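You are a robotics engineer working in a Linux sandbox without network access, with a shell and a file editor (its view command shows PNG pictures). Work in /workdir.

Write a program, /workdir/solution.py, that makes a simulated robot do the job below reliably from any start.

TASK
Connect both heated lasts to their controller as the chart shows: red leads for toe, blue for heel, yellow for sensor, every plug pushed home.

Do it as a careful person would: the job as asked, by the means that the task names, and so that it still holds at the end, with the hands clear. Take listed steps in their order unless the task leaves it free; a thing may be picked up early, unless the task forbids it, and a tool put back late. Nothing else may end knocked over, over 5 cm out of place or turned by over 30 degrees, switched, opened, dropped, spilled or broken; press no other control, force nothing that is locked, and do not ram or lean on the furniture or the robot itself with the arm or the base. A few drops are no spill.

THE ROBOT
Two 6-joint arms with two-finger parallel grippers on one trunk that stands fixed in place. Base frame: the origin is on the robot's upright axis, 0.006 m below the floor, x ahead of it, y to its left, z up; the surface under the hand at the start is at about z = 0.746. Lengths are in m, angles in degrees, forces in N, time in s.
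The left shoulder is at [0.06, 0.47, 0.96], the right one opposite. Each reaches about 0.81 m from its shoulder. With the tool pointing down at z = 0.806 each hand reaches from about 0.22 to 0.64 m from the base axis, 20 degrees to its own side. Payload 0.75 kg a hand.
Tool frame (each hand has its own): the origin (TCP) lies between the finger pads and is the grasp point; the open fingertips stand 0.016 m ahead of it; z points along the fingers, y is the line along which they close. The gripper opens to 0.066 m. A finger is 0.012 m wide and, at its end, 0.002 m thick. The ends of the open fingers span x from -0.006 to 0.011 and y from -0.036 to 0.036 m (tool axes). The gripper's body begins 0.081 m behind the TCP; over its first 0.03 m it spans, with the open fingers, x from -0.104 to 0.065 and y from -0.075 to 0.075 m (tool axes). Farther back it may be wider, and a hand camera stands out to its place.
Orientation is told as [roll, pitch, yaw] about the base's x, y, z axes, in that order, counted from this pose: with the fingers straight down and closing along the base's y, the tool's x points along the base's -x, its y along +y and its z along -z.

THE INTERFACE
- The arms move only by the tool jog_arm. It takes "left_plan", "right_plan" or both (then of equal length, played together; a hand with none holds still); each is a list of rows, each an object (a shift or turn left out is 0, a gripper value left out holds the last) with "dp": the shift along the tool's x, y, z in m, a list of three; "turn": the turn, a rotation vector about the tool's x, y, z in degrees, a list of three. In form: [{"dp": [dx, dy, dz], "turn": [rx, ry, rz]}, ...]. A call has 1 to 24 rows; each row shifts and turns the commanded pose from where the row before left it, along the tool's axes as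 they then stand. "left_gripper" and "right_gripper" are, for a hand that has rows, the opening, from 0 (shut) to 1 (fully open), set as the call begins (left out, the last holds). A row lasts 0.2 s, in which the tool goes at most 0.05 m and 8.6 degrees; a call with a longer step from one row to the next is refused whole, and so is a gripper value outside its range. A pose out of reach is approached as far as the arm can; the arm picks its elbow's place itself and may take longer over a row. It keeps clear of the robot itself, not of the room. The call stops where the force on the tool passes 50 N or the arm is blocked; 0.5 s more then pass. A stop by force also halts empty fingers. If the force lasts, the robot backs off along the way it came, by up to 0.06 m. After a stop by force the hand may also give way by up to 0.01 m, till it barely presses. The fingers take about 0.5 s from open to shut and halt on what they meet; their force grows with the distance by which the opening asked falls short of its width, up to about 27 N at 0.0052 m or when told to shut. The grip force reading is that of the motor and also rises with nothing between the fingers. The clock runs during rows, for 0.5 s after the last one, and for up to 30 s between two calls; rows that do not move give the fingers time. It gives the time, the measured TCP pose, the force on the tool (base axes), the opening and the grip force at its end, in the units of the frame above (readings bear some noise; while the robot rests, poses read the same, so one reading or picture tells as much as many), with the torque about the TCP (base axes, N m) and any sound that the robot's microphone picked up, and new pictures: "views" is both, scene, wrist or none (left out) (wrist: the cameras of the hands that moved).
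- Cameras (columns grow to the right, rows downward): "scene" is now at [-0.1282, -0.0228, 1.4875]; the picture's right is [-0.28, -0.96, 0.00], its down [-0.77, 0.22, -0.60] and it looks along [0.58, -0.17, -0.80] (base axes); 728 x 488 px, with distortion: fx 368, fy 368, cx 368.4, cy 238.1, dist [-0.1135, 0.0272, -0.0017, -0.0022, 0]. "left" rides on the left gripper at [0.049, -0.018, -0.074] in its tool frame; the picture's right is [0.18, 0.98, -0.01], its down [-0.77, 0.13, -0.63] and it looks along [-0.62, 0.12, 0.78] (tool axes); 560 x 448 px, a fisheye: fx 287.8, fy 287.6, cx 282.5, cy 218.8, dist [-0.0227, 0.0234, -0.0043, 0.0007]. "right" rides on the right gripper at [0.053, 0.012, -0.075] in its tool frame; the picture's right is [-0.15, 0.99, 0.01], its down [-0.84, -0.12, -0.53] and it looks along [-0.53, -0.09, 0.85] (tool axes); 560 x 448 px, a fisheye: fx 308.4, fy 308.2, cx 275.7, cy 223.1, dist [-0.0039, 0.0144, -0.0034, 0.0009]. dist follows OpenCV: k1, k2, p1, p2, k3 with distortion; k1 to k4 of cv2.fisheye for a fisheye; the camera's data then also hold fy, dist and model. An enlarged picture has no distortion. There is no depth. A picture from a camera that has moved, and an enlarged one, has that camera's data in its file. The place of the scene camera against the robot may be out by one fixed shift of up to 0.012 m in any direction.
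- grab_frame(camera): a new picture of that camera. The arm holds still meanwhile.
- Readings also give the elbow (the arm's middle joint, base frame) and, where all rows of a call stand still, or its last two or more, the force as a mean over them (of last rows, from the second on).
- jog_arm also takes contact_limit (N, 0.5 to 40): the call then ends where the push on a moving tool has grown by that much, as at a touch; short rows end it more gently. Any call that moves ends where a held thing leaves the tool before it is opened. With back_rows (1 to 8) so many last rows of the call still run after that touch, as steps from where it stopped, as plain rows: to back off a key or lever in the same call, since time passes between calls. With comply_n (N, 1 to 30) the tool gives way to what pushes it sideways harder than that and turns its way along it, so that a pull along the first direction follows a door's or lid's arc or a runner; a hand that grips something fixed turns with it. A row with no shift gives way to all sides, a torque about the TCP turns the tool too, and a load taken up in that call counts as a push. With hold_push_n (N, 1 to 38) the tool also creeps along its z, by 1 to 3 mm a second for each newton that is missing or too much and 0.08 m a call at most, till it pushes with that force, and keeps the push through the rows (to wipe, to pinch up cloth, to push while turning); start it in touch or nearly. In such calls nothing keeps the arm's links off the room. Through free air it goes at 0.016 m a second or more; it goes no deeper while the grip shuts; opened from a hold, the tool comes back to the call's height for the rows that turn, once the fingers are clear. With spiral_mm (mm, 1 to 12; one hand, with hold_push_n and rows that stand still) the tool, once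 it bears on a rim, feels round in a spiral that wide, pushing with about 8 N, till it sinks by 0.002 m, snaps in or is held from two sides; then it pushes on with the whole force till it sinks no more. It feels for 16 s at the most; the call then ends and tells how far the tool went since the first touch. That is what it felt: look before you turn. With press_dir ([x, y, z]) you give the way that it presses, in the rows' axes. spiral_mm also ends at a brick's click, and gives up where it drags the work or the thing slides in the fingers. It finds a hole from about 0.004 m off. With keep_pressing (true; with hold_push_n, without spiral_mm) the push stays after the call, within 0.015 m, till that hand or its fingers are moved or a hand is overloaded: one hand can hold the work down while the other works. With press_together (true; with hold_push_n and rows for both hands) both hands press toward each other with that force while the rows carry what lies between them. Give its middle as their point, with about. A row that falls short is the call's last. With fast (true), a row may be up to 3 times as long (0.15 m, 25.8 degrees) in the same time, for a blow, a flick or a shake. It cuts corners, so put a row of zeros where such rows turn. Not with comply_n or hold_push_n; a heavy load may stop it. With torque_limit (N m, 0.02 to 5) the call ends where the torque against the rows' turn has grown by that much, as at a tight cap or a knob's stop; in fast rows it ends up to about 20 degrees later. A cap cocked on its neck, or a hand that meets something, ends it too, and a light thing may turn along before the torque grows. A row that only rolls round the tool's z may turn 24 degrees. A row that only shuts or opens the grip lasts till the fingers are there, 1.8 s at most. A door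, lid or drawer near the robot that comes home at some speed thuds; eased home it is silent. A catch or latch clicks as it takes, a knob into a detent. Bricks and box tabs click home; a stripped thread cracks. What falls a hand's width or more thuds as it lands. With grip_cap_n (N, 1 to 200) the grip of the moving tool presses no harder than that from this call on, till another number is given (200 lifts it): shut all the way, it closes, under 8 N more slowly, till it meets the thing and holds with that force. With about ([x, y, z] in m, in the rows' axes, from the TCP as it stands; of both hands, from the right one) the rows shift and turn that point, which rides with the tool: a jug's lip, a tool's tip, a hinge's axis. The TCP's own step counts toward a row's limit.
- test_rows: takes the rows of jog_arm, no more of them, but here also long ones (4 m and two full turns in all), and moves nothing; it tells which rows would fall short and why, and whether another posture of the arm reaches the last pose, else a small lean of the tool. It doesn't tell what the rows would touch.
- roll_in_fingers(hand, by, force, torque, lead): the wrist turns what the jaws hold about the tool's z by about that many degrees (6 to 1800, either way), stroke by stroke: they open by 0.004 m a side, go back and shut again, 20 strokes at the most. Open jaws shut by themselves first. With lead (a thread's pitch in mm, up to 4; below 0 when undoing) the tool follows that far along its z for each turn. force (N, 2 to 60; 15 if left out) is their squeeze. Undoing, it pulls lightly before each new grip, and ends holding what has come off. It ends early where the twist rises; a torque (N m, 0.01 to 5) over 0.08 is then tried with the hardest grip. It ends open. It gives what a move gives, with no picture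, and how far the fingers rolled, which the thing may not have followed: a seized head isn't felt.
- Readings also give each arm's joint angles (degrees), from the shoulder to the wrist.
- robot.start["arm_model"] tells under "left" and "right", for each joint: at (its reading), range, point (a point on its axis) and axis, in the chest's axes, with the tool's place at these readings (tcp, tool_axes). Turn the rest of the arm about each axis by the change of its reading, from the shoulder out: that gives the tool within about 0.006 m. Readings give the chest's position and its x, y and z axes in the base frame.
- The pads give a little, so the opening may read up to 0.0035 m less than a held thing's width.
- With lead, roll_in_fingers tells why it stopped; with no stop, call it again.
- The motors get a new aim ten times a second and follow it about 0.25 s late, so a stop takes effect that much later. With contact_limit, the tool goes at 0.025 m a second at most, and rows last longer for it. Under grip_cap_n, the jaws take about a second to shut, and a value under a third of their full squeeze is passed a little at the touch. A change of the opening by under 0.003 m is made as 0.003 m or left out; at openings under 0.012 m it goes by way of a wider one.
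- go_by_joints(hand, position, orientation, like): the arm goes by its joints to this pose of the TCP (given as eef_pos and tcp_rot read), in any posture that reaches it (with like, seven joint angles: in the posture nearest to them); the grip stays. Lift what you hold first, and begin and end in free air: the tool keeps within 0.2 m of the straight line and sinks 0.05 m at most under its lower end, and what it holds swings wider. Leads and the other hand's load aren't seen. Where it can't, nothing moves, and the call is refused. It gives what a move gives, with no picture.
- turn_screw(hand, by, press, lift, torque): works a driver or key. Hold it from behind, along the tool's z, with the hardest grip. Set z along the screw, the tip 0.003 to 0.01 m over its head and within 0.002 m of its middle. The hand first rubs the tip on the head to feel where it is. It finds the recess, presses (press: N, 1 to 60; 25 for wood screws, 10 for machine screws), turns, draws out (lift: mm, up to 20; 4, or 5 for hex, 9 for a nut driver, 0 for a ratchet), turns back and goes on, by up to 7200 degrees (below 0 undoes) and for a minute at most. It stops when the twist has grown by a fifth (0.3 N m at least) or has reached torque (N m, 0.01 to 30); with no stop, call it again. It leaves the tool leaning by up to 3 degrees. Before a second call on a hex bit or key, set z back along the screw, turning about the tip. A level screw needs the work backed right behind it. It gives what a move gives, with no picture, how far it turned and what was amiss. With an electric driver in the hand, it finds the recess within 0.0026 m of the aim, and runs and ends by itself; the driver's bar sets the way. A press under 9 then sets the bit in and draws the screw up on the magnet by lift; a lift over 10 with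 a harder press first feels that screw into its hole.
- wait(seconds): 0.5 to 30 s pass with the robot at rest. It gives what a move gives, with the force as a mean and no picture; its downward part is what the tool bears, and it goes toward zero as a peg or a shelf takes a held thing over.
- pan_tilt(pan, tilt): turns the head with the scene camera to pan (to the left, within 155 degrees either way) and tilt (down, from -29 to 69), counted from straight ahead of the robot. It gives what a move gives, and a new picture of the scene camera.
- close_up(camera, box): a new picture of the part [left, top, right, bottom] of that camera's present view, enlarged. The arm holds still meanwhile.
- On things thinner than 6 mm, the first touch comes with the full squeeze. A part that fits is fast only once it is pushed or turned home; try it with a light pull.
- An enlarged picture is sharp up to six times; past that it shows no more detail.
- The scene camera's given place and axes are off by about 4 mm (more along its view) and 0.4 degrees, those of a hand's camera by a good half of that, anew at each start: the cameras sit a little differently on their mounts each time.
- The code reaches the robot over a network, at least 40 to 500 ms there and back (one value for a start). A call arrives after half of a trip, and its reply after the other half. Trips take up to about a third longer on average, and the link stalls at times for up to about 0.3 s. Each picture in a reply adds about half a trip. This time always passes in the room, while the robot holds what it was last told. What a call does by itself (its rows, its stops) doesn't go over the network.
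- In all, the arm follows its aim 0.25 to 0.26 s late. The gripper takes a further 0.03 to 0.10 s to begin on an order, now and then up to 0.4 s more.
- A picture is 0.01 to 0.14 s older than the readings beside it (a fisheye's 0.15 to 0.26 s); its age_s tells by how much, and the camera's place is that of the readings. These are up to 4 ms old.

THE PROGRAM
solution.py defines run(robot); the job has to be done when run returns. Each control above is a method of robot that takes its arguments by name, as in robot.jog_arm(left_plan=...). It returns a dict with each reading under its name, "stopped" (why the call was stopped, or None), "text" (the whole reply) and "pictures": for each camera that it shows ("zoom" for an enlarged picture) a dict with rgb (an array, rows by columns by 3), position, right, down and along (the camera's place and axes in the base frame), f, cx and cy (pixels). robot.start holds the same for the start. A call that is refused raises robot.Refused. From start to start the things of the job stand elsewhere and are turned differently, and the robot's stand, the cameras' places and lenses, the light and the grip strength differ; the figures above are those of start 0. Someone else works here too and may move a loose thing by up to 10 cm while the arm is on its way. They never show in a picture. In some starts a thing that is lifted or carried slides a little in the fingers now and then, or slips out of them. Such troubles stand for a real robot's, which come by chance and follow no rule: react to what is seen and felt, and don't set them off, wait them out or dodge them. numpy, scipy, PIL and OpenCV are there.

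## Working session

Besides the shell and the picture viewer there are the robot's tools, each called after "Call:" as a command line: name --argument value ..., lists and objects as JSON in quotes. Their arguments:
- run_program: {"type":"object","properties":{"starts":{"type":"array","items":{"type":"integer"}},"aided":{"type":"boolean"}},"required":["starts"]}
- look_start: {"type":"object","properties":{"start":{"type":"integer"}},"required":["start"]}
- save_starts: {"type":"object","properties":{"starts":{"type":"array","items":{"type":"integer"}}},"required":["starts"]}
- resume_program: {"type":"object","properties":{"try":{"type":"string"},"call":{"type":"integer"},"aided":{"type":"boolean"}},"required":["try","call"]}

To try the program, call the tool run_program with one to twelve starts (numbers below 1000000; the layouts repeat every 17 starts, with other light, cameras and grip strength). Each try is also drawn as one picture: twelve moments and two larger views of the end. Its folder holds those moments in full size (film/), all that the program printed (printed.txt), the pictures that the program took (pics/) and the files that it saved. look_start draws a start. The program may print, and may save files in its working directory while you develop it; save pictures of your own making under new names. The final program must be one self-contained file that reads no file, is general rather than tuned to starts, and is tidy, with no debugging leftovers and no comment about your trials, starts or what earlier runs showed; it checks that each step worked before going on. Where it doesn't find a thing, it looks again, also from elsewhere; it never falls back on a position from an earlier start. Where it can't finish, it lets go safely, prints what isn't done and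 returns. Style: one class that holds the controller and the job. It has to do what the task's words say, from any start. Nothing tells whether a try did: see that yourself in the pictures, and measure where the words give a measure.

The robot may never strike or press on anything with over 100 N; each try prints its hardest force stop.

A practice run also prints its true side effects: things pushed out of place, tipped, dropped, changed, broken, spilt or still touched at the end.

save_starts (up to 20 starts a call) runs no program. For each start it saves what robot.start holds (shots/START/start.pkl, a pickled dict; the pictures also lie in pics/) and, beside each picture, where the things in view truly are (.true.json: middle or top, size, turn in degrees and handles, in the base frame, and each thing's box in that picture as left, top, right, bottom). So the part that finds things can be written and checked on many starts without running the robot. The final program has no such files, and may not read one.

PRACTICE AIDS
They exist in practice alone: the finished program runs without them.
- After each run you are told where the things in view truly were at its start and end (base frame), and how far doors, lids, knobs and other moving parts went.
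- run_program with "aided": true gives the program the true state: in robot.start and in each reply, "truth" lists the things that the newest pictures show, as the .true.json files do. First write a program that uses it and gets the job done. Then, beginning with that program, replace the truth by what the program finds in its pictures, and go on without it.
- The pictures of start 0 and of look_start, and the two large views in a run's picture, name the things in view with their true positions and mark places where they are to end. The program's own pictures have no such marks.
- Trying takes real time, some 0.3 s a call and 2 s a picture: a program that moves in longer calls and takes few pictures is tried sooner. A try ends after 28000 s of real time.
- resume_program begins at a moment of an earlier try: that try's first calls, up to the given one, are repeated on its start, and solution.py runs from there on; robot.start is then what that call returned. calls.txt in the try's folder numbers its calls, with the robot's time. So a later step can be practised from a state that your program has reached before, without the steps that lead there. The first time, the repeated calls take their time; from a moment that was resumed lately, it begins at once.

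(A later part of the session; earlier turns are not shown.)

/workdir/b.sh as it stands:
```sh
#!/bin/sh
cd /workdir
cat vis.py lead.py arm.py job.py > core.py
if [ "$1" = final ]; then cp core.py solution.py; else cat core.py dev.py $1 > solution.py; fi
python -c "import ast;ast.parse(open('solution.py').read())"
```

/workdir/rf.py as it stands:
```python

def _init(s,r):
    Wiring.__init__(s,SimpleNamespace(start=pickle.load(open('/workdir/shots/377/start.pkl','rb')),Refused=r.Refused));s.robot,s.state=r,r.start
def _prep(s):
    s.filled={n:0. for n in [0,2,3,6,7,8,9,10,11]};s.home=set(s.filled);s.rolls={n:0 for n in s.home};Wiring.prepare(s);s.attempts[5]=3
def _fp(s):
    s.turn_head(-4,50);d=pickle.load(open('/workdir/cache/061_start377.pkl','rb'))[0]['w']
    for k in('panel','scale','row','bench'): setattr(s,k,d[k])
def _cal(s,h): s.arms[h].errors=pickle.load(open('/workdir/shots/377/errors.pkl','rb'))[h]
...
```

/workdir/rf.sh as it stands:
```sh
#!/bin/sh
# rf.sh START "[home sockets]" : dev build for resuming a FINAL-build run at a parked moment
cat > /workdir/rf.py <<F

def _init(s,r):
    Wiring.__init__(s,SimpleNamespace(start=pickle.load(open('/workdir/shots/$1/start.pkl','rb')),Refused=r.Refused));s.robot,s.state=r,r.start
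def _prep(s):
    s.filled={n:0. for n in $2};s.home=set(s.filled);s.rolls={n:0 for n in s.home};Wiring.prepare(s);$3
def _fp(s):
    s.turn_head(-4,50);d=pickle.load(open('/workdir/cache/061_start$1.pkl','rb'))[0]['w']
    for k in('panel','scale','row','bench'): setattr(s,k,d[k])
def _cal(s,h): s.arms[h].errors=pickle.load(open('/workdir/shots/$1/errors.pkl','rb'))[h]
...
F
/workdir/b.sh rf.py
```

Call:
resume_program --try "061_start377" --call 327

```text
start 377: the program ran to its end; ended at 958 s after 148 calls; force stops 0; side effects: none; picture: runs/067_start377/film.png
truly, at the start (base frame, m): red lead middle [0.358, 0.098, 0.749]; red plug middle [0.403, 0.254, 0.752], turned -179.0 degrees; red plug middle [0.331, -0.068, 0.752], turned -3.0 degrees; blue lead middle [0.219, 0.143, 0.748]; blue plug middle [0.207, 0.314, 0.752], turned -91.0 degrees; blue plug middle [0.258, -0.024, 0.752], turned -111.0 degrees; yellow lead middle [0.375, 0.169, 0.749]; yellow plug middle [0.299, 0.326, 0.752], turned -152.0 degrees; yellow plug middle [0.397, -0.001, 0.752], turned -28.0 degrees; red lead middle [0.481, -0.359, 0.748]; red plug middle [0.477, -0.187, 0.752], turned -97.0 degrees; red plug middle [0.531, -0.519, 0.752], turned -61.0 degrees; blue lead middle [0.409, -0.26, 0.748]; blue plug middle [0.428, -0.094, 0.752], turned -84.0 degrees; blue plug middle [0.47, -0.415, 0.752], turned -87.0 degrees; yellow lead middle [0.383, -0.348, 0.748]
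truly, at the end (base frame, m): red lead middle [0.36, 0.145, 0.77]; red plug middle [0.42, 0.254, 0.787], turned 50.0 degrees; red plug middle [0.45, 0.06, 0.787], turned -168.0 degrees; blue lead middle [0.361, 0.102, 0.773]; blue plug middle [0.426, 0.209, 0.787], turned 42.0 degrees; blue plug middle [0.456, 0.015, 0.787], turned -144.0 degrees; yellow lead middle [0.372, 0.061, 0.768]; yellow plug middle [0.436, 0.165, 0.787], turned 67.0 degrees; yellow plug middle [0.465, -0.029, 0.787], turned -94.0 degrees; red lead middle [0.407, -0.177, 0.765]; red plug middle [0.468, -0.075, 0.786], turned 25.0 degrees; red plug middle [0.497, -0.269, 0.787], turned 172.0 degrees; blue lead middle [0.413, -0.228, 0.766]; blue plug middle [0.476, -0.119, 0.787], turned -82.0 degrees; blue plug middle [0.503, -0.314, 0.787], turned -83.0 degrees; yellow lead middle [0.419, -0.27, 0.767]
All twelve plugs are home.
```

```bash
cd /workdir && ./rf.sh 377 "[0,2,3,6,7,8,9,10,11]" "s.attempts[5]=3"
```

```text
(no output)
```

Call:
resume_program --try "061_start377" --call 387

```text
start 377: the program ran to its end; ended at 1445 s after 298 calls; force stops 0; side effects: none; picture: runs/068_start377/film.png
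truly, at the start (base frame, m): red lead middle [0.358, 0.098, 0.749]; red plug middle [0.403, 0.254, 0.752], turned -179.0 degrees; red plug middle [0.331, -0.068, 0.752], turned -3.0 degrees; blue lead middle [0.219, 0.143, 0.748]; blue plug middle [0.207, 0.314, 0.752], turned -91.0 degrees; blue plug middle [0.258, -0.024, 0.752], turned -111.0 degrees; yellow lead middle [0.375, 0.169, 0.749]; yellow plug middle [0.299, 0.326, 0.752], turned -152.0 degrees; yellow plug middle [0.397, -0.001, 0.752], turned -28.0 degrees; red lead middle [0.481, -0.359, 0.748]; red plug middle [0.477, -0.187, 0.752], turned -97.0 degrees; red plug middle [0.531, -0.519, 0.752], turned -61.0 degrees; blue lead middle [0.409, -0.26, 0.748]; blue plug middle [0.428, -0.094, 0.752], turned -84.0 degrees; blue plug middle [0.47, -0.415, 0.752], turned -87.0 degrees; yellow lead middle [0.383, -0.348, 0.748]
truly, at the end (base frame, m): red lead middle [0.363, 0.138, 0.767]; red plug middle [0.42, 0.253, 0.787], turned 40.0 degrees; red plug middle [0.449, 0.06, 0.787], turned 13.0 degrees; blue lead middle [0.361, 0.102, 0.775]; blue plug middle [0.426, 0.209, 0.788], turned 155.0 degrees; blue plug middle [0.456, 0.015, 0.787], turned -130.0 degrees; yellow lead middle [0.381, 0.046, 0.771]; yellow plug middle [0.436, 0.165, 0.787], turned 99.0 degrees; yellow plug middle [0.465, -0.029, 0.787], turned -82.0 degrees; red lead middle [0.424, -0.148, 0.776]; red plug middle [0.468, -0.074, 0.788], turned 121.0 degrees; red plug middle [0.496, -0.268, 0.787], turned -177.0 degrees; blue lead middle [0.414, -0.227, 0.766]; blue plug middle [0.476, -0.119, 0.787], turned -82.0 degrees; blue plug middle [0.503, -0.314, 0.787], turned -83.0 degrees; yellow lead middle [0.419, -0.27,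 0.768]
All twelve plugs are home.
```

```bash
cd /workdir && for d in $(ls -d runs/06[7-9]*); do echo $d; grep -E "STEP|SETBACK|END|!!.*stopped|PULL|SHED" $d/log.txt | sed 's/  */ /g' | cut -c1-140; done
```

```text
runs/067_start377
 6 STEP left yellow 5 cost 7.1 at [-92.2 63.1 -32.3] [ 0. 0. -63.2] grasp [-15. 0. -0.] z9 SHIFT-drag [-160. 103.1 -32.3] [ 0. 0. -59.6]
 28 STEP right yellow 5 cost 0.3 at [-160.6 -25.2 -32.3] [ -0. -0. -101.5] grasp [-35. 0. -0.] z11 
 57 STEP right blue 4 cost 2.7 at [-215.5 57.3 -32.3] [ 0. 0. -81.8] grasp [ 0. -12. -0.] z13 SHIFT-shift [-160. 17.3 -32.3] [ 0. 0. -70.6]
 75 STEP right blue 4 cost 0.5 at [-161.6 16.9 -32.3] [ 0. 0. -70.7] grasp [-35. 0. -0.] z11 
 103 STEP left blue 1 cost 3.2 at [-222.9 288.9 -32.3] [ 0. 0. 105.5] grasp [-15. 22. 0.] z16 SHIFT-shift [-125. 288.9 -32.3] [ 0. 0. 80.]
 120 STEP left blue 1 cost 0.3 at [-128.7 291.3 -32.3] [ 0. 0. 76.6] grasp [-40. 0. -0.] z11 
 148 END 12 missing [] steps 6 t=295
runs/068_start377
 6 STEP left yellow 5 cost 2.6 at [-131.7 64.9 -32.3] [ 0. 0. 159.5] grasp [-20. 10. -0.] z13 
 9 SETBACK the plug is not where it was
 15 STEP right yellow 5 cost 2.9 at [-131.7 65. -32.3] [ 0. 0. 159.5] grasp [-15. 0. -0.] z11 SHIFT-shift [-160. 65. -32.3] [ -0. -0. -164.1
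 18 SETBACK the plug is not where it was
 24 STEP right yellow 5 cost 2.9 at [-131.6 65. -32.3] [ 0. 0. 159.5] grasp [-15. 0. -0.] z11 SHIFT-shift [-160. 65. -32.3] [ -0. -0. -164.6
 27 SETBACK the plug is not where it was
 33 STEP left yellow 5 cost 5.9 at [-14. 218.5 0. ] [0. 0. 0.] grasp [-40. 0. -0.] z11 SHIFT-lift [-156. 238.5 322.7] [ -0. 0. -68.6]
 49 PULL 5:[ -0.7 195.8 5.1] 8:[ -0.8 195.8 5.1] 11:[ -0.8 195.8 5.1] 14:[ -2.3 195.9 5. ] 17:[-46.1 169. 1.3]
 70 STEP left yellow 2 cost 5.7 at [-178.6 124.6 -32.3] [ -0. -0. -128.5] grasp [-15. 0. -0.] z11 SHIFT-shift [-160. 84.6 -32.3] [ 0. 0. 152
 89 STEP left yellow 2 cost 4.5 at [-187.6 186.1 -32.3] [ -0. -0. -176.5] grasp [ 15. 0. 180.] z11 SHIFT-shift [-160. 266.1 -32.3] [ 0. 0. 7
 107 STEP left yellow 2 cost 3.6 at [-160.1 242.4 -32.3] [ 0. 0. 138.1] grasp [ 0. 0. 180.] z10 SHIFT-shift [-160. 242.4 -32.3] [ 0. 0. 78.]
 124 STEP left yellow 2 cost 3.5 at [-165.5 241.6 -32.3] [ 0. 0. 130.4] grasp [ 0. 0. 180.] z10 SHIFT-shift [-160. 241.6 -32.3] [ 0. 0. 76.6
 141 STEP right yellow 2 cost 6.9 at [-14. 22.5 0. ] [-10. 0. -0.] grasp [-35. 0. -0.] z11 SHIFT-lift [-188. 2.5 322.7] [-0. -0. 62.]
 157 PULL 5:[ -0.2 -194.9 0.3] 8:[ -0.6 -194.9 0.3] 11:[ -3.1 -194.9 0.2] 14:[ -43.4 -168.3 -5.9]
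 177 STEP right yellow 5 cost 1.5 at [-135.3 114.9 -32.3] [ 0. 0. -51.9] grasp [-25. 10. -0.] z13 
 206 STEP right blue 4 cost 2.7 at [-215.4 57.2 -32.3] [ 0. 0. -81.5] grasp [ 0. -12. -0.] z13 SHIFT-shift [-160. 17.2 -32.3] [ 0. 0. -69.2]
 224 STEP right blue 4 cost 0.5 at [-161.7 14.9 -32.3] [ 0. 0. -69.8] grasp [-35. 0. -0.] z11 
 252 STEP left blue 1 cost 3.1 at [-223.5 289.7 -32.3] [ 0. 0. 107.7] grasp [-15. 22. 0.] z16 SHIFT-shift [-125. 289.7 -32.3] [ 0. 0. 79.]
 269 STEP left blue 1 cost 0.3 at [-127.4 290.5 -32.3] [ 0. 0. 75.5] grasp [-40. 0. -0.] z11 
 298 END 12 missing [] steps 14 t=684
```

```bash
cd /workdir && ./b.sh final && awk 'length>120' solution.py | head; wc solution.py; cp core.py v/core_v32.py; cp solution.py v/final_v32.py; grep -n "open(\|pickle\|import \|truth" solution.py
```

```text
 1814 11580 95305 solution.py
11:import collections
12:import contextlib
13:import functools
14:import itertools
15:from types import SimpleNamespace
17:import cv2
18:import numpy as np
19:from scipy import ndimage
20:from scipy.spatial.distance import cdist
21:from scipy.spatial.transform import Rotation
```

```bash
cd /workdir && diff v/final_v31.py solution.py; cat /tmp/endcheck.py
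```

```text
682a683,697
> def penned(course, socket, leads):
>     """Which points of a lead, counted from its loose end, have slid into the loop of a finished one.
> 
>     Lifting them from there to a socket outside that loop would hook the two cables together.
>     """
>     inside = np.zeros(len(course), bool)
>     for lead in leads:
>         first, last = lead.ends
>         if None not in (first.socket, last.socket) and (socket < first.socket) == (socket < last.socket):
>             loop = np.r_[[first.plug[:2, 3]], lead.course[:, :2], [last.plug[:2, 3]]]
>             depth = depth_inside(np.float32(loop), course[:, :2])
>             inside |= (depth > 0) & (np.minimum.accumulate(depth[::-1])[::-1] < -0.01)
>     return inside
> 
> 
1309c1324
<     def plan_drag(self, plug, course, shown, socket, things):
---
>     def plan_drag(self, plug, course, holds, socket, things):
1313c1328
<         flat = np.flatnonzero(shown & (course[:, 2] < self.bench + 0.007))
---
>         flat = np.flatnonzero(holds & (course[:, 2] < self.bench + 0.007))
1367c1382,1383
<         step.cost += cost + max(10 - 2.5 * self.tries("drag", socket), 4) + self.repeats("lift", step.handle)
---
>         failures = self.tries("drag", socket) + max(self.attempts[socket] - 2, 0)
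>         step.cost += cost + max(10 - 2.5 * failures, 4) + self.repeats("lift", step.handle)
1408a1425,1430
>     def endangers(self, step, lead):
>         """Whether a step comes close to a free lead that hangs over the bench's edge and could slide off."""
>         return (all(end.socket is None and end.plug is not step.handle for end in lead.ends)
>                 and apply(inverse(self.panel), lead.course)[:, 0].min() < BENCH_FRONT - 0.005
>                 and cdist(lead_points(lead, None)[:, :3], [step.handle[:3, 3]]).min() < 0.025)
> 
1410c1432
<         """The next step: press a plug that is not home, else the cheapest move of a loose end."""
---
>         """The next step: press a plug that is not home, else move a loose end, first that of an endangered lead."""
1413a1436,1442
>         options = sorted(self.waiting_ends(leads), key=lambda option: option[0])
>         step = self.cheapest(options, leads)
>         urgent = [option for option in options if step and self.endangers(step, option[2])]
>         return self.cheapest(urgent, leads) or step
> 
>     def cheapest(self, options, leads):
>         """The cheapest move of one of these waiting ends."""
1415c1444
<         for delay, wait, lead, end, socket in sorted(self.waiting_ends(leads), key=lambda option: option[0]):
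---
>         for delay, wait, lead, end, socket in options:
1418c1447,1449
<             course, shown = lead.course[order], lead.shown[order]
---
>             course = lead.course[order]
>             hooks = penned(np.r_[[end.plug[:3, 3]], course], socket, leads)
>             holds = lead.shown[order] & ~hooks[1:]
1421c1452
<                         ("drag", 4, lambda: self.plan_drag(end.plug, course, shown, socket, things)),
---
>                         ("drag", 4, lambda: self.plan_drag(end.plug, course, holds, socket, things)),
1424c1455,1456
<                 handicap = delay + wait * (kind == "direct") + self.repeats(kind, end.plug)
---
>                 handicap = (delay + wait * (kind == "direct") + 12 * (hooks[0] and kind in ("direct", "shift"))
>                             + self.repeats(kind, end.plug))
import glob,json,sys,numpy as np,cv2
from PIL import Image
sys.path.insert(0,'/workdir')
rows=[]
for d in sorted(glob.glob('runs/060_start*')):
    fs=sorted(glob.glob(d+'/pics/*_zoom.png'),key=lambda f:int(f.split('/')[-1].split('_')[0]))[-3:]
    ims=[np.array(Image.open(f).convert('RGB')) for f in fs]
    print(d,[f.split('/')[-1] for f in fs],[i.shape for i in ims])
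    ims=[cv2.resize(i,(int(i.shape[1]*380/i.shape[0]),380),interpolation=cv2.INTER_AREA) for i in ims]
    r=np.concatenate(ims,1).copy()
    cv2.putText(r,d[-3:],(5,30),0,1,(0,0,0),3)
    rows.append(r)
w=max(r.shape[1] for r in rows)
rows=[np.pad(r,((0,0),(0,w-r.shape[1]),(0,0))) for r in rows]
for k in range(3):
    Image.fromarray(np.concatenate(rows[4*k:4*k+4],0)).save(f'/tmp/end{k}.png')
```

Call:
run_program --starts '[388,389,390,391,392,393,394,395,396,397,398,399]'

```text
start 388: the program ran to its end; ended at 854 s after 427 calls; force stops 0; side effects: none; picture: runs/069_start388/film.png
truly, at the start (base frame, m): red lead middle [0.353, 0.197, 0.737]; red plug middle [0.405, 0.363, 0.741], turned -92.0 degrees; red plug middle [0.312, 0.027, 0.741], turned -133.0 degrees; blue lead middle [0.477, 0.16, 0.739]; blue plug middle [0.526, 0.316, 0.742], turned -129.0 degrees; blue plug middle [0.512, -0.005, 0.741], turned -142.0 degrees; yellow lead middle [0.468, 0.296, 0.737]; yellow plug middle [0.428, 0.466, 0.741], turned -48.0 degrees; yellow plug middle [0.513, 0.129, 0.741], turned -130.0 degrees; red lead middle [0.353, -0.193, 0.741]; red plug middle [0.302, -0.032, 0.741], turned -76.0 degrees; red plug middle [0.317, -0.351, 0.741], turned -129.0 degrees; blue lead middle [0.488, -0.249, 0.737]; blue plug middle [0.452, -0.082, 0.741], turned -52.0 degrees; blue plug middle [0.485, -0.423, 0.741], turned -110.0 degrees; yellow lead middle [0.362, -0.243, 0.737]
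truly, at the end (base frame, m): red lead middle [0.458, 0.212, 0.765]; red plug middle [0.538, 0.311, 0.776], turned 45.0 degrees; red plug middle [0.541, 0.116, 0.776], turned 165.0 degrees; blue lead middle [0.459, 0.166, 0.761]; blue plug middle [0.537, 0.265, 0.776], turned 26.0 degrees; blue plug middle [0.541, 0.07, 0.776], turned 174.0 degrees; yellow lead middle [0.459, 0.122, 0.763]; yellow plug middle [0.541, 0.22, 0.776], turned 48.0 degrees; yellow plug middle [0.544, 0.025, 0.776], turned 94.0 degrees; red lead middle [0.462, -0.12, 0.765]; red plug middle [0.543, -0.021, 0.777], turned 97.0 degrees; red plug middle [0.545, -0.217, 0.777], turned -98.0 degrees; blue lead middle [0.464, -0.165, 0.76]; blue plug middle [0.543, -0.067, 0.776], turned 50.0 degrees; blue plug middle [0.545, -0.262, 0.776], turned 177.0 degrees; yellow lead middle [0.465, -0.208, 0.762]
All twelve plugs are home.

start 389: the program ran to its end; ended at 774 s after 400 calls; force stops 0; side effects: none; picture: runs/069_start389/film.png
truly, at the start (base frame, m): red lead middle [0.22, 0.03, 0.752]; red plug middle [0.217, 0.182, 0.757], turned 48.0 degrees; red plug middle [0.321, -0.091, 0.757], turned -40.0 degrees; blue lead middle [0.455, 0.164, 0.753]; blue plug middle [0.359, 0.297, 0.757], turned -46.0 degrees; blue plug middle [0.468, -0.002, 0.757], turned -98.0 degrees; yellow lead middle [0.412, -0.009, 0.753]; yellow plug middle [0.408, 0.167, 0.757], turned -31.0 degrees; yellow plug middle [0.477, -0.158, 0.757], turned -78.0 degrees; red lead middle [0.414, -0.296, 0.753]; red plug middle [0.355, -0.133, 0.757], turned -82.0 degrees; red plug middle [0.47, -0.454, 0.757], turned -64.0 degrees; blue lead middle [0.535, -0.359, 0.753]; blue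 plug middle [0.45, -0.217, 0.757], turned -48.0 degrees; blue plug middle [0.563, -0.53, 0.757], turned -83.0 degrees; yellow lead middle [0.356, -0.379, 0.753]
truly, at the end (base frame, m): red lead middle [0.393, 0.08, 0.782]; red plug middle [0.449, 0.193, 0.794], turned 34.0 degrees; red plug middle [0.499, 0.009, 0.794], turned -113.0 degrees; blue lead middle [0.407, 0.032, 0.781]; blue plug middle [0.462, 0.147, 0.794], turned 57.0 degrees; blue plug middle [0.511, -0.037, 0.794], turned 114.0 degrees; yellow lead middle [0.418, -0.009, 0.779]; yellow plug middle [0.477, 0.101, 0.794], turned 63.0 degrees; yellow plug middle [0.525, -0.083, 0.794], turned -119.0 degrees; red lead middle [0.48, -0.241, 0.779]; red plug middle [0.535, -0.13, 0.794], turned 30.0 degrees; red plug middle [0.583, -0.314, 0.795], turned -70.0 degrees; blue lead middle [0.493, -0.289, 0.777]; blue plug middle [0.547, -0.176, 0.794], turned 83.0 degrees; blue plug middle [0.595, -0.36, 0.795], turned 103.0 degrees; yellow lead middle [0.504, -0.335, 0.779]
All twelve plugs are home.

start 390: the program ran to its end; ended at 833 s after 427 calls; force stops 0; side effects: none; picture: runs/069_start390/film.png
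truly, at the start (base frame, m): red lead middle [0.427, 0.166, 0.739]; red plug middle [0.476, 0.318, 0.743], turned -104.0 degrees; red plug middle [0.469, 0.005, 0.743], turned -87.0 degrees; blue lead middle [0.504, 0.053, 0.739]; blue plug middle [0.515, 0.227, 0.743], turned -90.0 degrees; blue plug middle [0.486, -0.12, 0.743], turned -122.0 degrees; yellow lead middle [0.289, 0.113, 0.739]; yellow plug middle [0.354, 0.258, 0.743], turned -88.0 degrees; yellow plug middle [0.35, -0.016, 0.743], turned -71.0 degrees; red lead middle [0.358, -0.216, 0.74]; red plug middle [0.363, -0.058, 0.743], turned 174.0 degrees; red plug middle [0.424, -0.349, 0.743], turned 24.0 degrees; blue lead middle [0.483, -0.243, 0.739]; blue plug middle [0.421, -0.09, 0.743], turned -38.0 degrees; blue plug middle [0.448, -0.402, 0.743], turned -150.0 degrees; yellow lead middle [0.352, -0.347, 0.741]
truly, at the end (base frame, m): red lead middle [0.461, 0.103, 0.763]; red plug middle [0.548, 0.195, 0.778], turned -17.0 degrees; red plug middle [0.534, -0.001, 0.778], turned -145.0 degrees; blue lead middle [0.458, 0.06, 0.765]; blue plug middle [0.545, 0.149, 0.778], turned -40.0 degrees; blue plug middle [0.531, -0.046, 0.778], turned -165.0 degrees; yellow lead middle [0.453, 0.009, 0.766]; yellow plug middle [0.543, 0.104, 0.778], turned -28.0 degrees; yellow plug middle [0.53, -0.091, 0.778], turned -174.0 degrees; red lead middle [0.44, -0.235, 0.767]; red plug middle [0.524, -0.137, 0.778], turned 57.0 degrees; red plug middle [0.509, -0.332, 0.778], turned 136.0 degrees; blue lead middle [0.433, -0.274, 0.762]; blue plug middle [0.521, -0.182, 0.778], turned 24.0 degrees; blue plug middle [0.506, -0.377, 0.778], turned 140.0 degrees; yellow lead middle [0.429, -0.319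, 0.764]
All twelve plugs are home.

start 391: the program ran to its end; ended at 770 s after 409 calls; force stops 0; side effects: none; picture: runs/069_start391/film.png
truly, at the start (base frame, m): red lead middle [0.368, 0.096, 0.749]; red plug middle [0.359, 0.269, 0.753], turned -36.0 degrees; red plug middle [0.326, -0.071, 0.753], turned 144.0 degrees; blue lead middle [0.534, 0.135, 0.749]; blue plug middle [0.522, 0.311, 0.753], turned -75.0 degrees; blue plug middle [0.55, -0.04, 0.753], turned -105.0 degrees; yellow lead middle [0.497, 0.045, 0.749]; yellow plug middle [0.501, 0.217, 0.753], turned -66.0 degrees; yellow plug middle [0.429, -0.116, 0.753], turned -145.0 degrees; red lead middle [0.44, -0.402, 0.749]; red plug middle [0.449, -0.232, 0.754], turned -104.0 degrees; red plug middle [0.487, -0.566, 0.753], turned -62.0 degrees; blue lead middle [0.459, -0.306, 0.749]; blue plug middle [0.35, -0.169, 0.753], turned -41.0 degrees; blue plug middle [0.557, -0.452, 0.753], turned 168.0 degrees; yellow lead middle [0.344, -0.425, 0.749]
truly, at the end (base frame, m): red lead middle [0.453, 0.082, 0.78]; red plug middle [0.529, 0.184, 0.791], turned -71.0 degrees; red plug middle [0.545, -0.005, 0.791], turned 98.0 degrees; blue lead middle [0.458, 0.036, 0.775]; blue plug middle [0.533, 0.136, 0.791], turned 13.0 degrees; blue plug middle [0.548, -0.053, 0.79], turned 114.0 degrees; yellow lead middle [0.461, -0.013, 0.777]; yellow plug middle [0.539, 0.089, 0.791], turned -11.0 degrees; yellow plug middle [0.555, -0.1, 0.791], turned -156.0 degrees; red lead middle [0.487, -0.255, 0.769]; red plug middle [0.557, -0.149, 0.791], turned 6.0 degrees; red plug middle [0.573, -0.338, 0.791], turned -86.0 degrees; blue lead middle [0.49,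 -0.291, 0.767]; blue plug middle [0.561, -0.196, 0.791], turned -4.0 degrees; blue plug middle [0.577, -0.386, 0.79], turned -90.0 degrees; yellow lead middle [0.491, -0.342, 0.775]
All twelve plugs are home.

start 392: the program ran to its end; ended at 974 s after 465 calls; force stops 0; side effects: none; picture: runs/069_start392/film.png
truly, at the start (base frame, m): red lead middle [0.288, 0.091, 0.749]; red plug middle [0.344, 0.238, 0.751], turned -94.0 degrees; red plug middle [0.334, -0.067, 0.751], turned -98.0 degrees; blue lead middle [0.296, 0.102, 0.748]; blue plug middle [0.219, 0.257, 0.751], turned -66.0 degrees; blue plug middle [0.356, -0.061, 0.751], turned -108.0 degrees; yellow lead middle [0.458, 0.195, 0.748]; yellow plug middle [0.412, 0.364, 0.751], turned -89.0 degrees; yellow plug middle [0.482, 0.029, 0.751], turned -107.0 degrees; red lead middle [0.448, -0.226, 0.748]; red plug middle [0.455, -0.053, 0.751], turned -80.0 degrees; red plug middle [0.441, -0.399, 0.751], turned -116.0 degrees; blue lead middle [0.508, -0.318, 0.748]; blue plug middle [0.494, -0.146, 0.751], turned -61.0 degrees; blue plug middle [0.565, -0.48, 0.751], turned -107.0 degrees; yellow lead middle [0.366, -0.346, 0.748]
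truly, at the end (base frame, m): red lead middle [0.408, 0.152, 0.778]; red plug middle [0.469, 0.263, 0.786], turned 14.0 degrees; red plug middle [0.508, 0.07, 0.786], turned 132.0 degrees; blue lead middle [0.263, 0.141, 0.738]; blue plug middle [0.169, 0.158, 0.623], turned -28.0 degrees; blue plug middle [0.414, 0.13, 0.757], turned 49.0 degrees; yellow lead middle [0.428, 0.071, 0.774]; yellow plug middle [0.488, 0.176, 0.786], turned -82.0 degrees; yellow plug middle [0.526, -0.018, 0.786], turned -77.0 degrees; red lead middle [0.475, -0.174, 0.771]; red plug middle [0.534, -0.062, 0.786], turned 33.0 degrees; red plug middle [0.572, -0.256, 0.786], turned -144.0 degrees; blue lead middle [0.485, -0.219, 0.77]; blue plug middle [0.543, -0.106, 0.786], turned -79.0 degrees; blue plug middle [0.581, -0.3, 0.786], turned -80.0 degrees; yellow lead middle [0.491, -0.262, 0.773]
Not done: the blue plug for the left last is not in.
Not done: the blue plug for the controller's left side is not in.

start 393: the program ran to its end; ended at 1092 s after 456 calls; force stops 2, the hardest at 50 N; side effects: none; picture: runs/069_start393/film.png
truly, at the start (base frame, m): red lead middle [0.373, 0.13, 0.753]; red plug middle [0.429, 0.295, 0.756], turned -82.0 degrees; red plug middle [0.3, -0.028, 0.756], turned -156.0 degrees; blue lead middle [0.356, 0.102, 0.752]; blue plug middle [0.359, 0.277, 0.756], turned -14.0 degrees; blue plug middle [0.34, -0.07, 0.756], turned -145.0 degrees; yellow lead middle [0.494, 0.026, 0.752]; yellow plug middle [0.47, 0.202, 0.756], turned -56.0 degrees; yellow plug middle [0.514, -0.15, 0.756], turned -129.0 degrees; red lead middle [0.373, -0.235, 0.752]; red plug middle [0.394, -0.063, 0.756], turned -74.0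 degrees; red plug middle [0.323, -0.402, 0.756], turned -114.0 degrees; blue lead middle [0.384, -0.366, 0.752]; blue plug middle [0.441, -0.2, 0.756], turned -93.0 degrees; blue plug middle [0.329, -0.532, 0.756], turned -125.0 degrees; yellow lead middle [0.267, -0.32, 0.752]
truly, at the end (base frame, m): red lead middle [0.488, 0.081, 0.774]; red plug middle [0.587, 0.159, 0.792], turned 2.0 degrees; red plug middle [0.547, -0.03, 0.792], turned 81.0 degrees; blue lead middle [0.477, 0.036, 0.776]; blue plug middle [0.576, 0.113, 0.792], turned -16.0 degrees; blue plug middle [0.538, -0.075, 0.792], turned 78.0 degrees; yellow lead middle [0.469, -0.01, 0.773]; yellow plug middle [0.57, 0.067, 0.792], turned -75.0 degrees; yellow plug middle [0.53, -0.122, 0.792], turned -141.0 degrees; red lead middle [0.417, -0.245, 0.777]; red plug middle [0.517, -0.167, 0.792], turned 24.0 degrees; red plug middle [0.477, -0.355, 0.792], turned 142.0 degrees; blue lead middle [0.409, -0.29, 0.776]; blue plug middle [0.509, -0.213, 0.792], turned 27.0 degrees; blue plug middle [0.468, -0.401, 0.792], turned 136.0 degrees; yellow lead middle [0.399, -0.332, 0.779]
All twelve plugs are home.

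start 394: the program ran to its end; ended at 927 s after 456 calls; force stops 0; side effects: none; picture: runs/069_start394/film.png
truly, at the start (base frame, m): red lead middle [0.351, 0.103, 0.749]; red plug middle [0.402, 0.251, 0.752], turned -175.0 degrees; red plug middle [0.336, -0.055, 0.752], turned -23.0 degrees; blue lead middle [0.209, 0.143, 0.748]; blue plug middle [0.205, 0.312, 0.752], turned -98.0 degrees; blue plug middle [0.256, -0.021, 0.752], turned -109.0 degrees; yellow lead middle [0.387, 0.171, 0.749]; yellow plug middle [0.3, 0.32, 0.752], turned -127.0 degrees; yellow plug middle [0.389, 0.014, 0.752], turned -51.0 degrees; red lead middle [0.474, -0.36, 0.748]; red plug middle [0.48, -0.193, 0.752], turned -117.0 degrees; red plug middle [0.533, -0.515, 0.752], turned -64.0 degrees; blue lead middle [0.399, -0.253, 0.748]; blue plug middle [0.435, -0.102, 0.752], turned -95.0 degrees; blue plug middle [0.466, -0.404, 0.752], turned -101.0 degrees; yellow lead middle [0.383, -0.348, 0.748]
truly, at the end (base frame, m): red lead middle [0.36, 0.141, 0.772]; red plug middle [0.421, 0.254, 0.787], turned 89.0 degrees; red plug middle [0.45, 0.059, 0.787], turned 129.0 degrees; blue lead middle [0.361, 0.103, 0.774]; blue plug middle [0.427, 0.209, 0.787], turned 34.0 degrees; blue plug middle [0.456, 0.015, 0.787], turned -109.0 degrees; yellow lead middle [0.371, 0.063, 0.768]; yellow plug middle [0.436, 0.165, 0.787], turned -20.0 degrees; yellow plug middle [0.465, -0.029, 0.787], turned -135.0 degrees; red lead middle [0.406, -0.175, 0.769]; red plug middle [0.469, -0.074, 0.787], turned -54.0 degrees; red plug middle [0.497, -0.269, 0.787], turned -83.0 degrees; blue lead middle [0.413, -0.225, 0.767]; blue plug middle [0.476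, -0.119, 0.787], turned -62.0 degrees; blue plug middle [0.503, -0.314, 0.787], turned -80.0 degrees; yellow lead middle [0.42, -0.268, 0.767]
All twelve plugs are home.

start 395: the program ran to its end; ended at 1029 s after 459 calls; force stops 0; side effects: none; picture: runs/069_start395/film.png
truly, at the start (base frame, m): red lead middle [0.36, 0.077, 0.734]; red plug middle [0.458, 0.201, 0.738], turned -102.0 degrees; red plug middle [0.375, -0.082, 0.738], turned -130.0 degrees; blue lead middle [0.48, 0.101, 0.734]; blue plug middle [0.547, 0.262, 0.738], turned -120.0 degrees; blue plug middle [0.436, -0.067, 0.738], turned -107.0 degrees; yellow lead middle [0.579, 0.01, 0.734]; yellow plug middle [0.576, 0.171, 0.738], turned -89.0 degrees; yellow plug middle [0.515, -0.154, 0.738], turned -32.0 degrees; red lead middle [0.407, -0.396, 0.734]; red plug middle [0.519, -0.301, 0.738], turned -134.0 degrees; red plug middle [0.401, -0.557, 0.738], turned -106.0 degrees; blue lead middle [0.356, -0.357, 0.736]; blue plug middle [0.486, -0.253, 0.738], turned -171.0 degrees; blue plug middle [0.297, -0.512, 0.738], turned 150.0 degrees; yellow lead middle [0.353, -0.409, 0.734]
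truly, at the end (base frame, m): red lead middle [0.526, 0.035, 0.765]; red plug middle [0.627, 0.111, 0.776], turned -82.0 degrees; red plug middle [0.59, -0.075, 0.776], turned -101.0 degrees; blue lead middle [0.518, -0.013, 0.763]; blue plug middle [0.617, 0.064, 0.776], turned -159.0 degrees; blue plug middle [0.582, -0.122, 0.775], turned 166.0 degrees; yellow lead middle [0.509, -0.062, 0.76]; yellow plug middle [0.61, 0.017, 0.776], turned 79.0 degrees; yellow plug middle [0.575, -0.17, 0.776], turned 166.0 degrees; red lead middle [0.465, -0.294, 0.76]; red plug middle [0.563, -0.217, 0.776], turned -23.0 degrees; red plug middle [0.527, -0.403, 0.776], turned 101.0 degrees; blue lead middle [0.456, -0.342, 0.759]; blue plug middle [0.554, -0.264, 0.776], turned 60.0 degrees; blue plug middle [0.518, -0.45, 0.776], turned 30.0 degrees; yellow lead middle [0.446, -0.386, 0.761]
All twelve plugs are home.

start 396: the program ran to its end; ended at 1000 s after 474 calls; force stops 0; side effects: none; picture: runs/069_start396/film.png
truly, at the start (base frame, m): red lead middle [0.435, 0.082, 0.741]; red plug middle [0.464, 0.251, 0.742], turned -160.0 degrees; red plug middle [0.444, -0.089, 0.742], turned -2.0 degrees; blue lead middle [0.402, 0.211, 0.74]; blue plug middle [0.264, 0.292, 0.742], turned -86.0 degrees; blue plug middle [0.483, 0.064, 0.742], turned -73.0 degrees; yellow lead middle [0.507, 0.077, 0.738]; yellow plug middle [0.494, 0.252, 0.742], turned -12.0 degrees; yellow plug middle [0.523, -0.088, 0.742], turned -144.0 degrees; red lead middle [0.539, -0.293, 0.738]; red plug middle [0.518, -0.121, 0.742], turned -68.0 degrees; red plug middle [0.57, -0.464, 0.742], turned 148.0 degrees; blue lead middle [0.403, -0.23,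 0.738]; blue plug middle [0.341, -0.07, 0.742], turned -25.0 degrees; blue plug middle [0.482, -0.382, 0.742], turned -55.0 degrees; yellow lead middle [0.489, -0.304, 0.739]
truly, at the end (base frame, m): red lead middle [0.434, 0.116, 0.757]; red plug middle [0.495, 0.225, 0.777], turned 38.0 degrees; red plug middle [0.528, 0.033, 0.777], turned 113.0 degrees; blue lead middle [0.445, 0.066, 0.76]; blue plug middle [0.501, 0.182, 0.778], turned 173.0 degrees; blue plug middle [0.535, -0.012, 0.777], turned 102.0 degrees; yellow lead middle [0.451, 0.032, 0.758]; yellow plug middle [0.512, 0.137, 0.777], turned -16.0 degrees; yellow plug middle [0.545, -0.056, 0.777], turned -165.0 degrees; red lead middle [0.487, -0.212, 0.761]; red plug middle [0.55, -0.102, 0.777], turned -80.0 degrees; red plug middle [0.58, -0.295, 0.777], turned -83.0 degrees; blue lead middle [0.493, -0.253, 0.763]; blue plug middle [0.557, -0.146, 0.777], turned 69.0 degrees; blue plug middle [0.588, -0.34, 0.777], turned -82.0 degrees; yellow lead middle [0.503, -0.298, 0.759]
All twelve plugs are home.

start 397: the program ran to its end; ended at 829 s after 423 calls; force stops 0; side effects: none; picture: runs/069_start397/film.png
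truly, at the start (base frame, m): red lead middle [0.425, 0.154, 0.743]; red plug middle [0.376, 0.315, 0.744], turned -169.0 degrees; red plug middle [0.377, 0.017, 0.745], turned -143.0 degrees; blue lead middle [0.428, 0.153, 0.741]; blue plug middle [0.465, 0.321, 0.744], turned -75.0 degrees; blue plug middle [0.401, -0.019, 0.745], turned -106.0 degrees; yellow lead middle [0.484, 0.094, 0.741]; yellow plug middle [0.464, 0.267, 0.744], turned 126.0 degrees; yellow plug middle [0.474, -0.079, 0.744], turned -130.0 degrees; red lead middle [0.36, -0.237, 0.741]; red plug middle [0.415, -0.076, 0.744], turned -87.0 degrees; red plug middle [0.377, -0.403, 0.744], turned -59.0 degrees; blue lead middle [0.444, -0.33, 0.741]; blue plug middle [0.439, -0.159, 0.745], turned -58.0 degrees; blue plug middle [0.421, -0.502, 0.744], turned 177.0 degrees; yellow lead middle [0.328, -0.358, 0.741]
truly, at the end (base frame, m): red lead middle [0.457, 0.132, 0.765]; red plug middle [0.553, 0.21, 0.781], turned -111.0 degrees; red plug middle [0.519, 0.019, 0.781], turned 174.0 degrees; blue lead middle [0.448, 0.082, 0.767]; blue plug middle [0.545, 0.165, 0.78], turned -37.0 degrees; blue plug middle [0.51, -0.027, 0.78], turned 98.0 degrees; yellow lead middle [0.441, 0.034, 0.76]; yellow plug middle [0.539, 0.119, 0.78], turned 16.0 degrees; yellow plug middle [0.504, -0.072, 0.78], turned 81.0 degrees; red lead middle [0.397, -0.199, 0.763]; red plug middle [0.494, -0.117, 0.78], turned 12.0 degrees; red plug middle [0.457, -0.308, 0.78], turned 169.0 degrees; blue lead middle [0.39, -0.252, 0.761]; blue plug middle [0.484, -0.163, 0.78], turned -100.0 degrees; blue plug middle [0.45, -0.354, 0.78], turned -124.0 degrees; yellow lead middle [0.378, -0.289, 0.768]
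All twelve plugs are home.

start 398: the program ran to its end; ended at 945 s after 489 calls; force stops 0; side effects: none; picture: runs/069_start398/film.png
truly, at the start (base frame, m): red lead middle [0.233, 0.239, 0.742]; red plug middle [0.248, 0.408, 0.746], turned -55.0 degrees; red plug middle [0.19, 0.073, 0.746], turned -145.0 degrees; blue lead middle [0.417, 0.367, 0.743]; blue plug middle [0.406, 0.526, 0.746], turned -14.0 degrees; blue plug middle [0.378, 0.204, 0.746], turned -117.0 degrees; yellow lead middle [0.4, 0.231, 0.742]; yellow plug middle [0.358, 0.401, 0.746], turned -12.0 degrees; yellow plug middle [0.399, 0.057, 0.746], turned -123.0 degrees; red lead middle [0.371, -0.068, 0.743]; red plug middle [0.331, 0.099, 0.746], turned -112.0 degrees; red plug middle [0.411, -0.23, 0.746], turned -101.0 degrees; blue lead middle [0.308, -0.072, 0.742]; blue plug middle [0.265, 0.097, 0.746], turned -57.0 degrees; blue plug middle [0.354, -0.24, 0.746], turned -94.0 degrees; yellow lead middle [0.297, -0.185, 0.742]
truly, at the end (base frame, m): red lead middle [0.356, 0.281, 0.767]; red plug middle [0.431, 0.384, 0.78], turned 7.0 degrees; red plug middle [0.44, 0.186, 0.781], turned -138.0 degrees; blue lead middle [0.36, 0.236, 0.767]; blue plug middle [0.432, 0.34, 0.781], turned 72.0 degrees; blue plug middle [0.441, 0.142, 0.781], turned 44.0 degrees; yellow lead middle [0.359, 0.193, 0.765]; yellow plug middle [0.436, 0.295, 0.781], turned 38.0 degrees; yellow plug middle [0.446, 0.098, 0.781], turned 110.0 degrees; red lead middle [0.371, -0.051, 0.763]; red plug middle [0.445, 0.053, 0.781], turned -29.0 degrees; red plug middle [0.453, -0.145, 0.781], turned 114.0 degrees; blue lead middle [0.37, -0.093, 0.766]; blue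 plug middle [0.447, 0.009, 0.781], turned -26.0 degrees; blue plug middle [0.454, -0.189, 0.78], turned 164.0 degrees; yellow lead middle [0.372, -0.138, 0.769]
All twelve plugs are home.

start 399: the program ran to its end; ended at 844 s after 395 calls; force stops 0; side effects: none; picture: runs/069_start399/film.png
truly, at the start (base frame, m): red lead middle [0.289, 0.278, 0.736]; red plug middle [0.292, 0.449, 0.74], turned -84.0 degrees; red plug middle [0.289, 0.109, 0.74], turned -87.0 degrees; blue lead middle [0.35, 0.193, 0.738]; blue plug middle [0.351, 0.357, 0.74], turned -121.0 degrees; blue plug middle [0.433, 0.046, 0.74], turned 129.0 degrees; yellow lead middle [0.348, 0.268, 0.736]; yellow plug middle [0.398, 0.438, 0.74], turned -118.0 degrees; yellow plug middle [0.322, 0.092, 0.74], turned -108.0 degrees; red lead middle [0.306, -0.184, 0.736]; red plug middle [0.256, -0.036, 0.74], turned -12.0 degrees; red plug middle [0.259, -0.338, 0.74], turned -174.0 degrees; blue lead middle [0.441, -0.218, 0.736]; blue plug middle [0.425, -0.045, 0.74], turned -69.0 degrees; blue plug middle [0.462, -0.393, 0.74], turned -145.0 degrees; yellow lead middle [0.38, -0.281, 0.736]
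truly, at the end (base frame, m): red lead middle [0.405, 0.219, 0.765]; red plug middle [0.489, 0.312, 0.778], turned 153.0 degrees; red plug middle [0.488, 0.122, 0.777], turned -176.0 degrees; blue lead middle [0.407, 0.168, 0.759]; blue plug middle [0.488, 0.265, 0.777], turned 88.0 degrees; blue plug middle [0.488, 0.074, 0.777], turned 145.0 degrees; yellow lead middle [0.406, 0.122, 0.762]; yellow plug middle [0.491, 0.217, 0.777], turned 50.0 degrees; yellow plug middle [0.491, 0.026, 0.777], turned 126.0 degrees; red lead middle [0.408, -0.125, 0.762]; red plug middle [0.488, -0.022, 0.777], turned 8.0 degrees; red plug middle [0.488, -0.212, 0.777], turned 176.0 degrees; blue lead middle [0.407, -0.169, 0.759]; blue plug middle [0.488, -0.069, 0.777], turned -11.0 degrees; blue plug middle [0.488, -0.26, 0.777], turned 144.0 degrees; yellow lead middle [0.405, -0.213, 0.762]
All twelve plugs are home.
```

```bash
cd /workdir && sed -i 's/060_start/069_start/' /tmp/endcheck.py && python /tmp/endcheck.py | head -3
cat mkcache.py ch.py rp3.py rf.sh sv.py
```

```text
runs/069_start388 ['475_zoom.png', '476_zoom.png', '477_zoom.png'] [(485, 728, 3), (485, 728, 3), (485, 728, 3)]
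runs/069_start389 ['446_zoom.png', '447_zoom.png', '448_zoom.png'] [(485, 728, 3), (485, 728, 3), (485, 728, 3)]
runs/069_start390 ['476_zoom.png', '477_zoom.png', '478_zoom.png'] [(485, 728, 3), (485, 728, 3), (485, 728, 3)]
# caches (state, leads) for each survey of runs; final runs get a rebuilt state
from hs import *
import os,copy,core
START=pickle.load(open('shots/0/start.pkl','rb'))
def slim(w): return {k:copy.deepcopy(v) for k,v in w.__dict__.items() if k not in('robot','state','lenses','setbacks','bench_pictures')}
def dev(d):
    Z=zooms(d);out=[];fs=sorted(glob.glob(d+'/s0*.pkl'))
    for f,g in zip(fs,fs[1:]+[None]):
        c=int(f[-8:-4])
        if c+3 not in Z: continue
        w=state(d,c);F=[Z[c+k] for k in (1,2,3)];pics=[load(x) for x in F];w.bench_pictures=lambda:pics
        L=w.survey(False);T=pickle.load(open(g,'rb'))['tried'] if g else []
        out.append(dict(call=c,files=F,w=slim(w),leads=L,step=T[len(w.tried)] if len(T)>len(w.tried) else None))
    return out
def fin(d):
    Z=[(c,f) for c,f in zooms(d).items() if json.load(open(f[:-3]+'json'))['position'][2]>1.3]
    w=Wiring(SimpleNamespace(start=START,Refused=KeyError));out=[]
    for i in range(0,len(Z),3):
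        F=[f for _,f in Z[i:i+3]];pics=[load(x) for x in F];w.bench_pictures=lambda:pics
        if i==0: w.turn_head=lambda *a:0;w.find_panel();del w.turn_head;continue
        w.filled={n:0 for n in range(12)};w.home=set();w.check_sockets(pics)
        w.filled={n:o for n,o in w.filled.items() if abs(o)<.004};w.home=set(w.filled);w.rolls={n:0 for n in w.home}
        L=w.survey(False);out.append(dict(call=Z[i][0]-1,files=F,w=slim(w),leads=L,step=None))
    return out
for p in sys.argv[1:]:
    for d in sorted(glob.glob('runs/'+p+'*')):
        o='cache/'+d[5:]+'.pkl'
        if not os.path.exists(o): pickle.dump((dev if glob.glob(d+'/s0*.pkl') else fin)(d),open(o,'wb'))
from hs import *
START=pickle.load(open('shots/0/start.pkl','rb'))
np.set_printoptions(precision=0,suppress=True,linewidth=200)
def world(r):
    import copy
    w=Wiring(SimpleNamespace(start=START,Refused=KeyError));w.__dict__.update(copy.deepcopy(r['w']));w.reach_costs={};return w
def surveys(*pre):
    for f in sorted(sum((glob.glob('cache/%s*.pkl'%p) for p in pre or ['']),[])):
        S=pickle.load(open(f,'rb'))
        for i,r in enumerate(S): yield f[6:-4],i,r,S
def mm(T): d=untwist(T);return '%d,%d,%d'%(d[0]*1e3,d[1]*1e3,np.degrees(d[5]))
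def tell(w,st): return 'none' if st is None else '%s %s %d %.1f at %s %s'%(st.kind,st.hand,st.socket,st.cost,mm(inverse(w.panel)@st.handle),'-> '+mm(inverse(w.panel)@st.place) if hasattr(st,'place') else '')
def topimg(r,point,half=(.13,.19),text=''):
    """colour top view round a point"""
    w=r['w'];v,u=np.mgrid[-half[0]:half[0]:.001,-half[1]:half[1]:.001];P=np.stack([point[0]-v,point[1]-u,0*u+w['bench']+.007],-1);im=0;tot=0
    for f in r['files']:
        p=load(f);px=project(p,apply(inverse(camera_pose(p)),P)).astype(np.float32);wt=np.clip(np.minimum(px,np.float32(p['rgb'].shape[1::-1])-1-px).min(-1),0,60)[...,None]**4
        im=im+wt*cv2.remap(p['rgb'],px,None,cv2.INTER_LINEAR);tot=tot+wt
    im=np.ascontiguousarray((im/np.maximum(tot,1e-6)).astype(np.uint8));cv2.putText(im,text,(2,im.shape[0]-5),0,.45,(0,110,0),1);return im
def sheet(ims,out,cols=4):
    while len(ims)%cols: ims.append(ims[0]*0)
    Image.fromarray(np.vstack([np.hstack(ims[i:i+cols]) for i in range(0,len(ims),cols)])).save(out)
# rebuilds the arm calibration of a final-build run from its pictures
from hs import *
R='runs/'+sys.argv[1];n=R[-3:]
class W(Wiring):
    def travel(s,h,*a,**k):
        if s.q[h]: s.pic=load(s.q[h].pop(0));s.rp=camera_pose(s.pic)@inverse(s.arms[h].mount)
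    def read_pose(s,h): return s.rp if hasattr(s,'rp') else super().read_pose(h)
    def picture(s,h): return s.pic
    def withdraw(s,h): pass
w=W(SimpleNamespace(start=pickle.load(open(f'shots/{n}/start.pkl','rb')),Refused=KeyError))
d=pickle.load(open(f'cache/{sys.argv[1]}.pkl','rb'))[0]['w']
for k in('panel','scale','row','bench'): setattr(w,k,d[k])
w.q={h:sorted(glob.glob(R+'/pics/*%s.png'%h))[1:] for h in HANDS};print({h:[f[-13:] for f in q] for h,q in w.q.items()})
for h in HANDS: w.calibrate(h);print(np.round(w.arms[h].errors/ERROR_WIDTHS,1))
pickle.dump({h:w.arms[h].errors for h in HANDS},open(f'shots/{n}/errors.pkl','wb'))
#!/bin/sh
# rf.sh START "[home sockets]" : dev build for resuming a FINAL-build run at a parked moment
cat > /workdir/rf.py <<F

def _init(s,r):
    Wiring.__init__(s,SimpleNamespace(start=pickle.load(open('/workdir/shots/$1/start.pkl','rb')),Refused=r.Refused));s.robot,s.state=r,r.start
def _prep(s):
    s.filled={n:0. for n in $2};s.home=set(s.filled);s.rolls={n:0 for n in s.home};Wiring.prepare(s);$3
def _fp(s):
    s.turn_head(-4,50);d=pickle.load(open('/workdir/cache/061_start$1.pkl','rb'))[0]['w']
    for k in('panel','scale','row','bench'): setattr(s,k,d[k])
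def _cal(s,h): s.arms[h].errors=pickle.load(open('/workdir/shots/$1/errors.pkl','rb'))[h]
Dev.calibrate=_cal;Dev.find_panel=_fp;Dev.__init__=_init;Dev.prepare=_prep
F
/workdir/b.sh rf.py
import json,glob,sys,cv2,numpy as np
R=sys.argv[1];a,b=map(int,sys.argv[2:4])
L=[p for p in sorted(glob.glob(R+'/pics/*zoom.json'),key=lambda p:int(p.split('/')[-1].split('_')[0])) if json.load(open(p))['position'][2]>1.3]
ims=[]
for p in L[int(sys.argv[4])::3][a:b]:
    im=cv2.imread(p[:-4]+'png')[130:488];im=cv2.resize(im,None,fx=.52,fy=.52,interpolation=cv2.INTER_AREA)
    cv2.putText(im,p.split('/')[-1][:-10],(2,180),0,.5,(0,255,0),1);ims.append(im)
while len(ims)%4: ims.append(ims[0]*0)
cv2.imwrite('/tmp/m.png',np.vstack([np.hstack(ims[i:i+4]) for i in range(0,len(ims),4)]))
```

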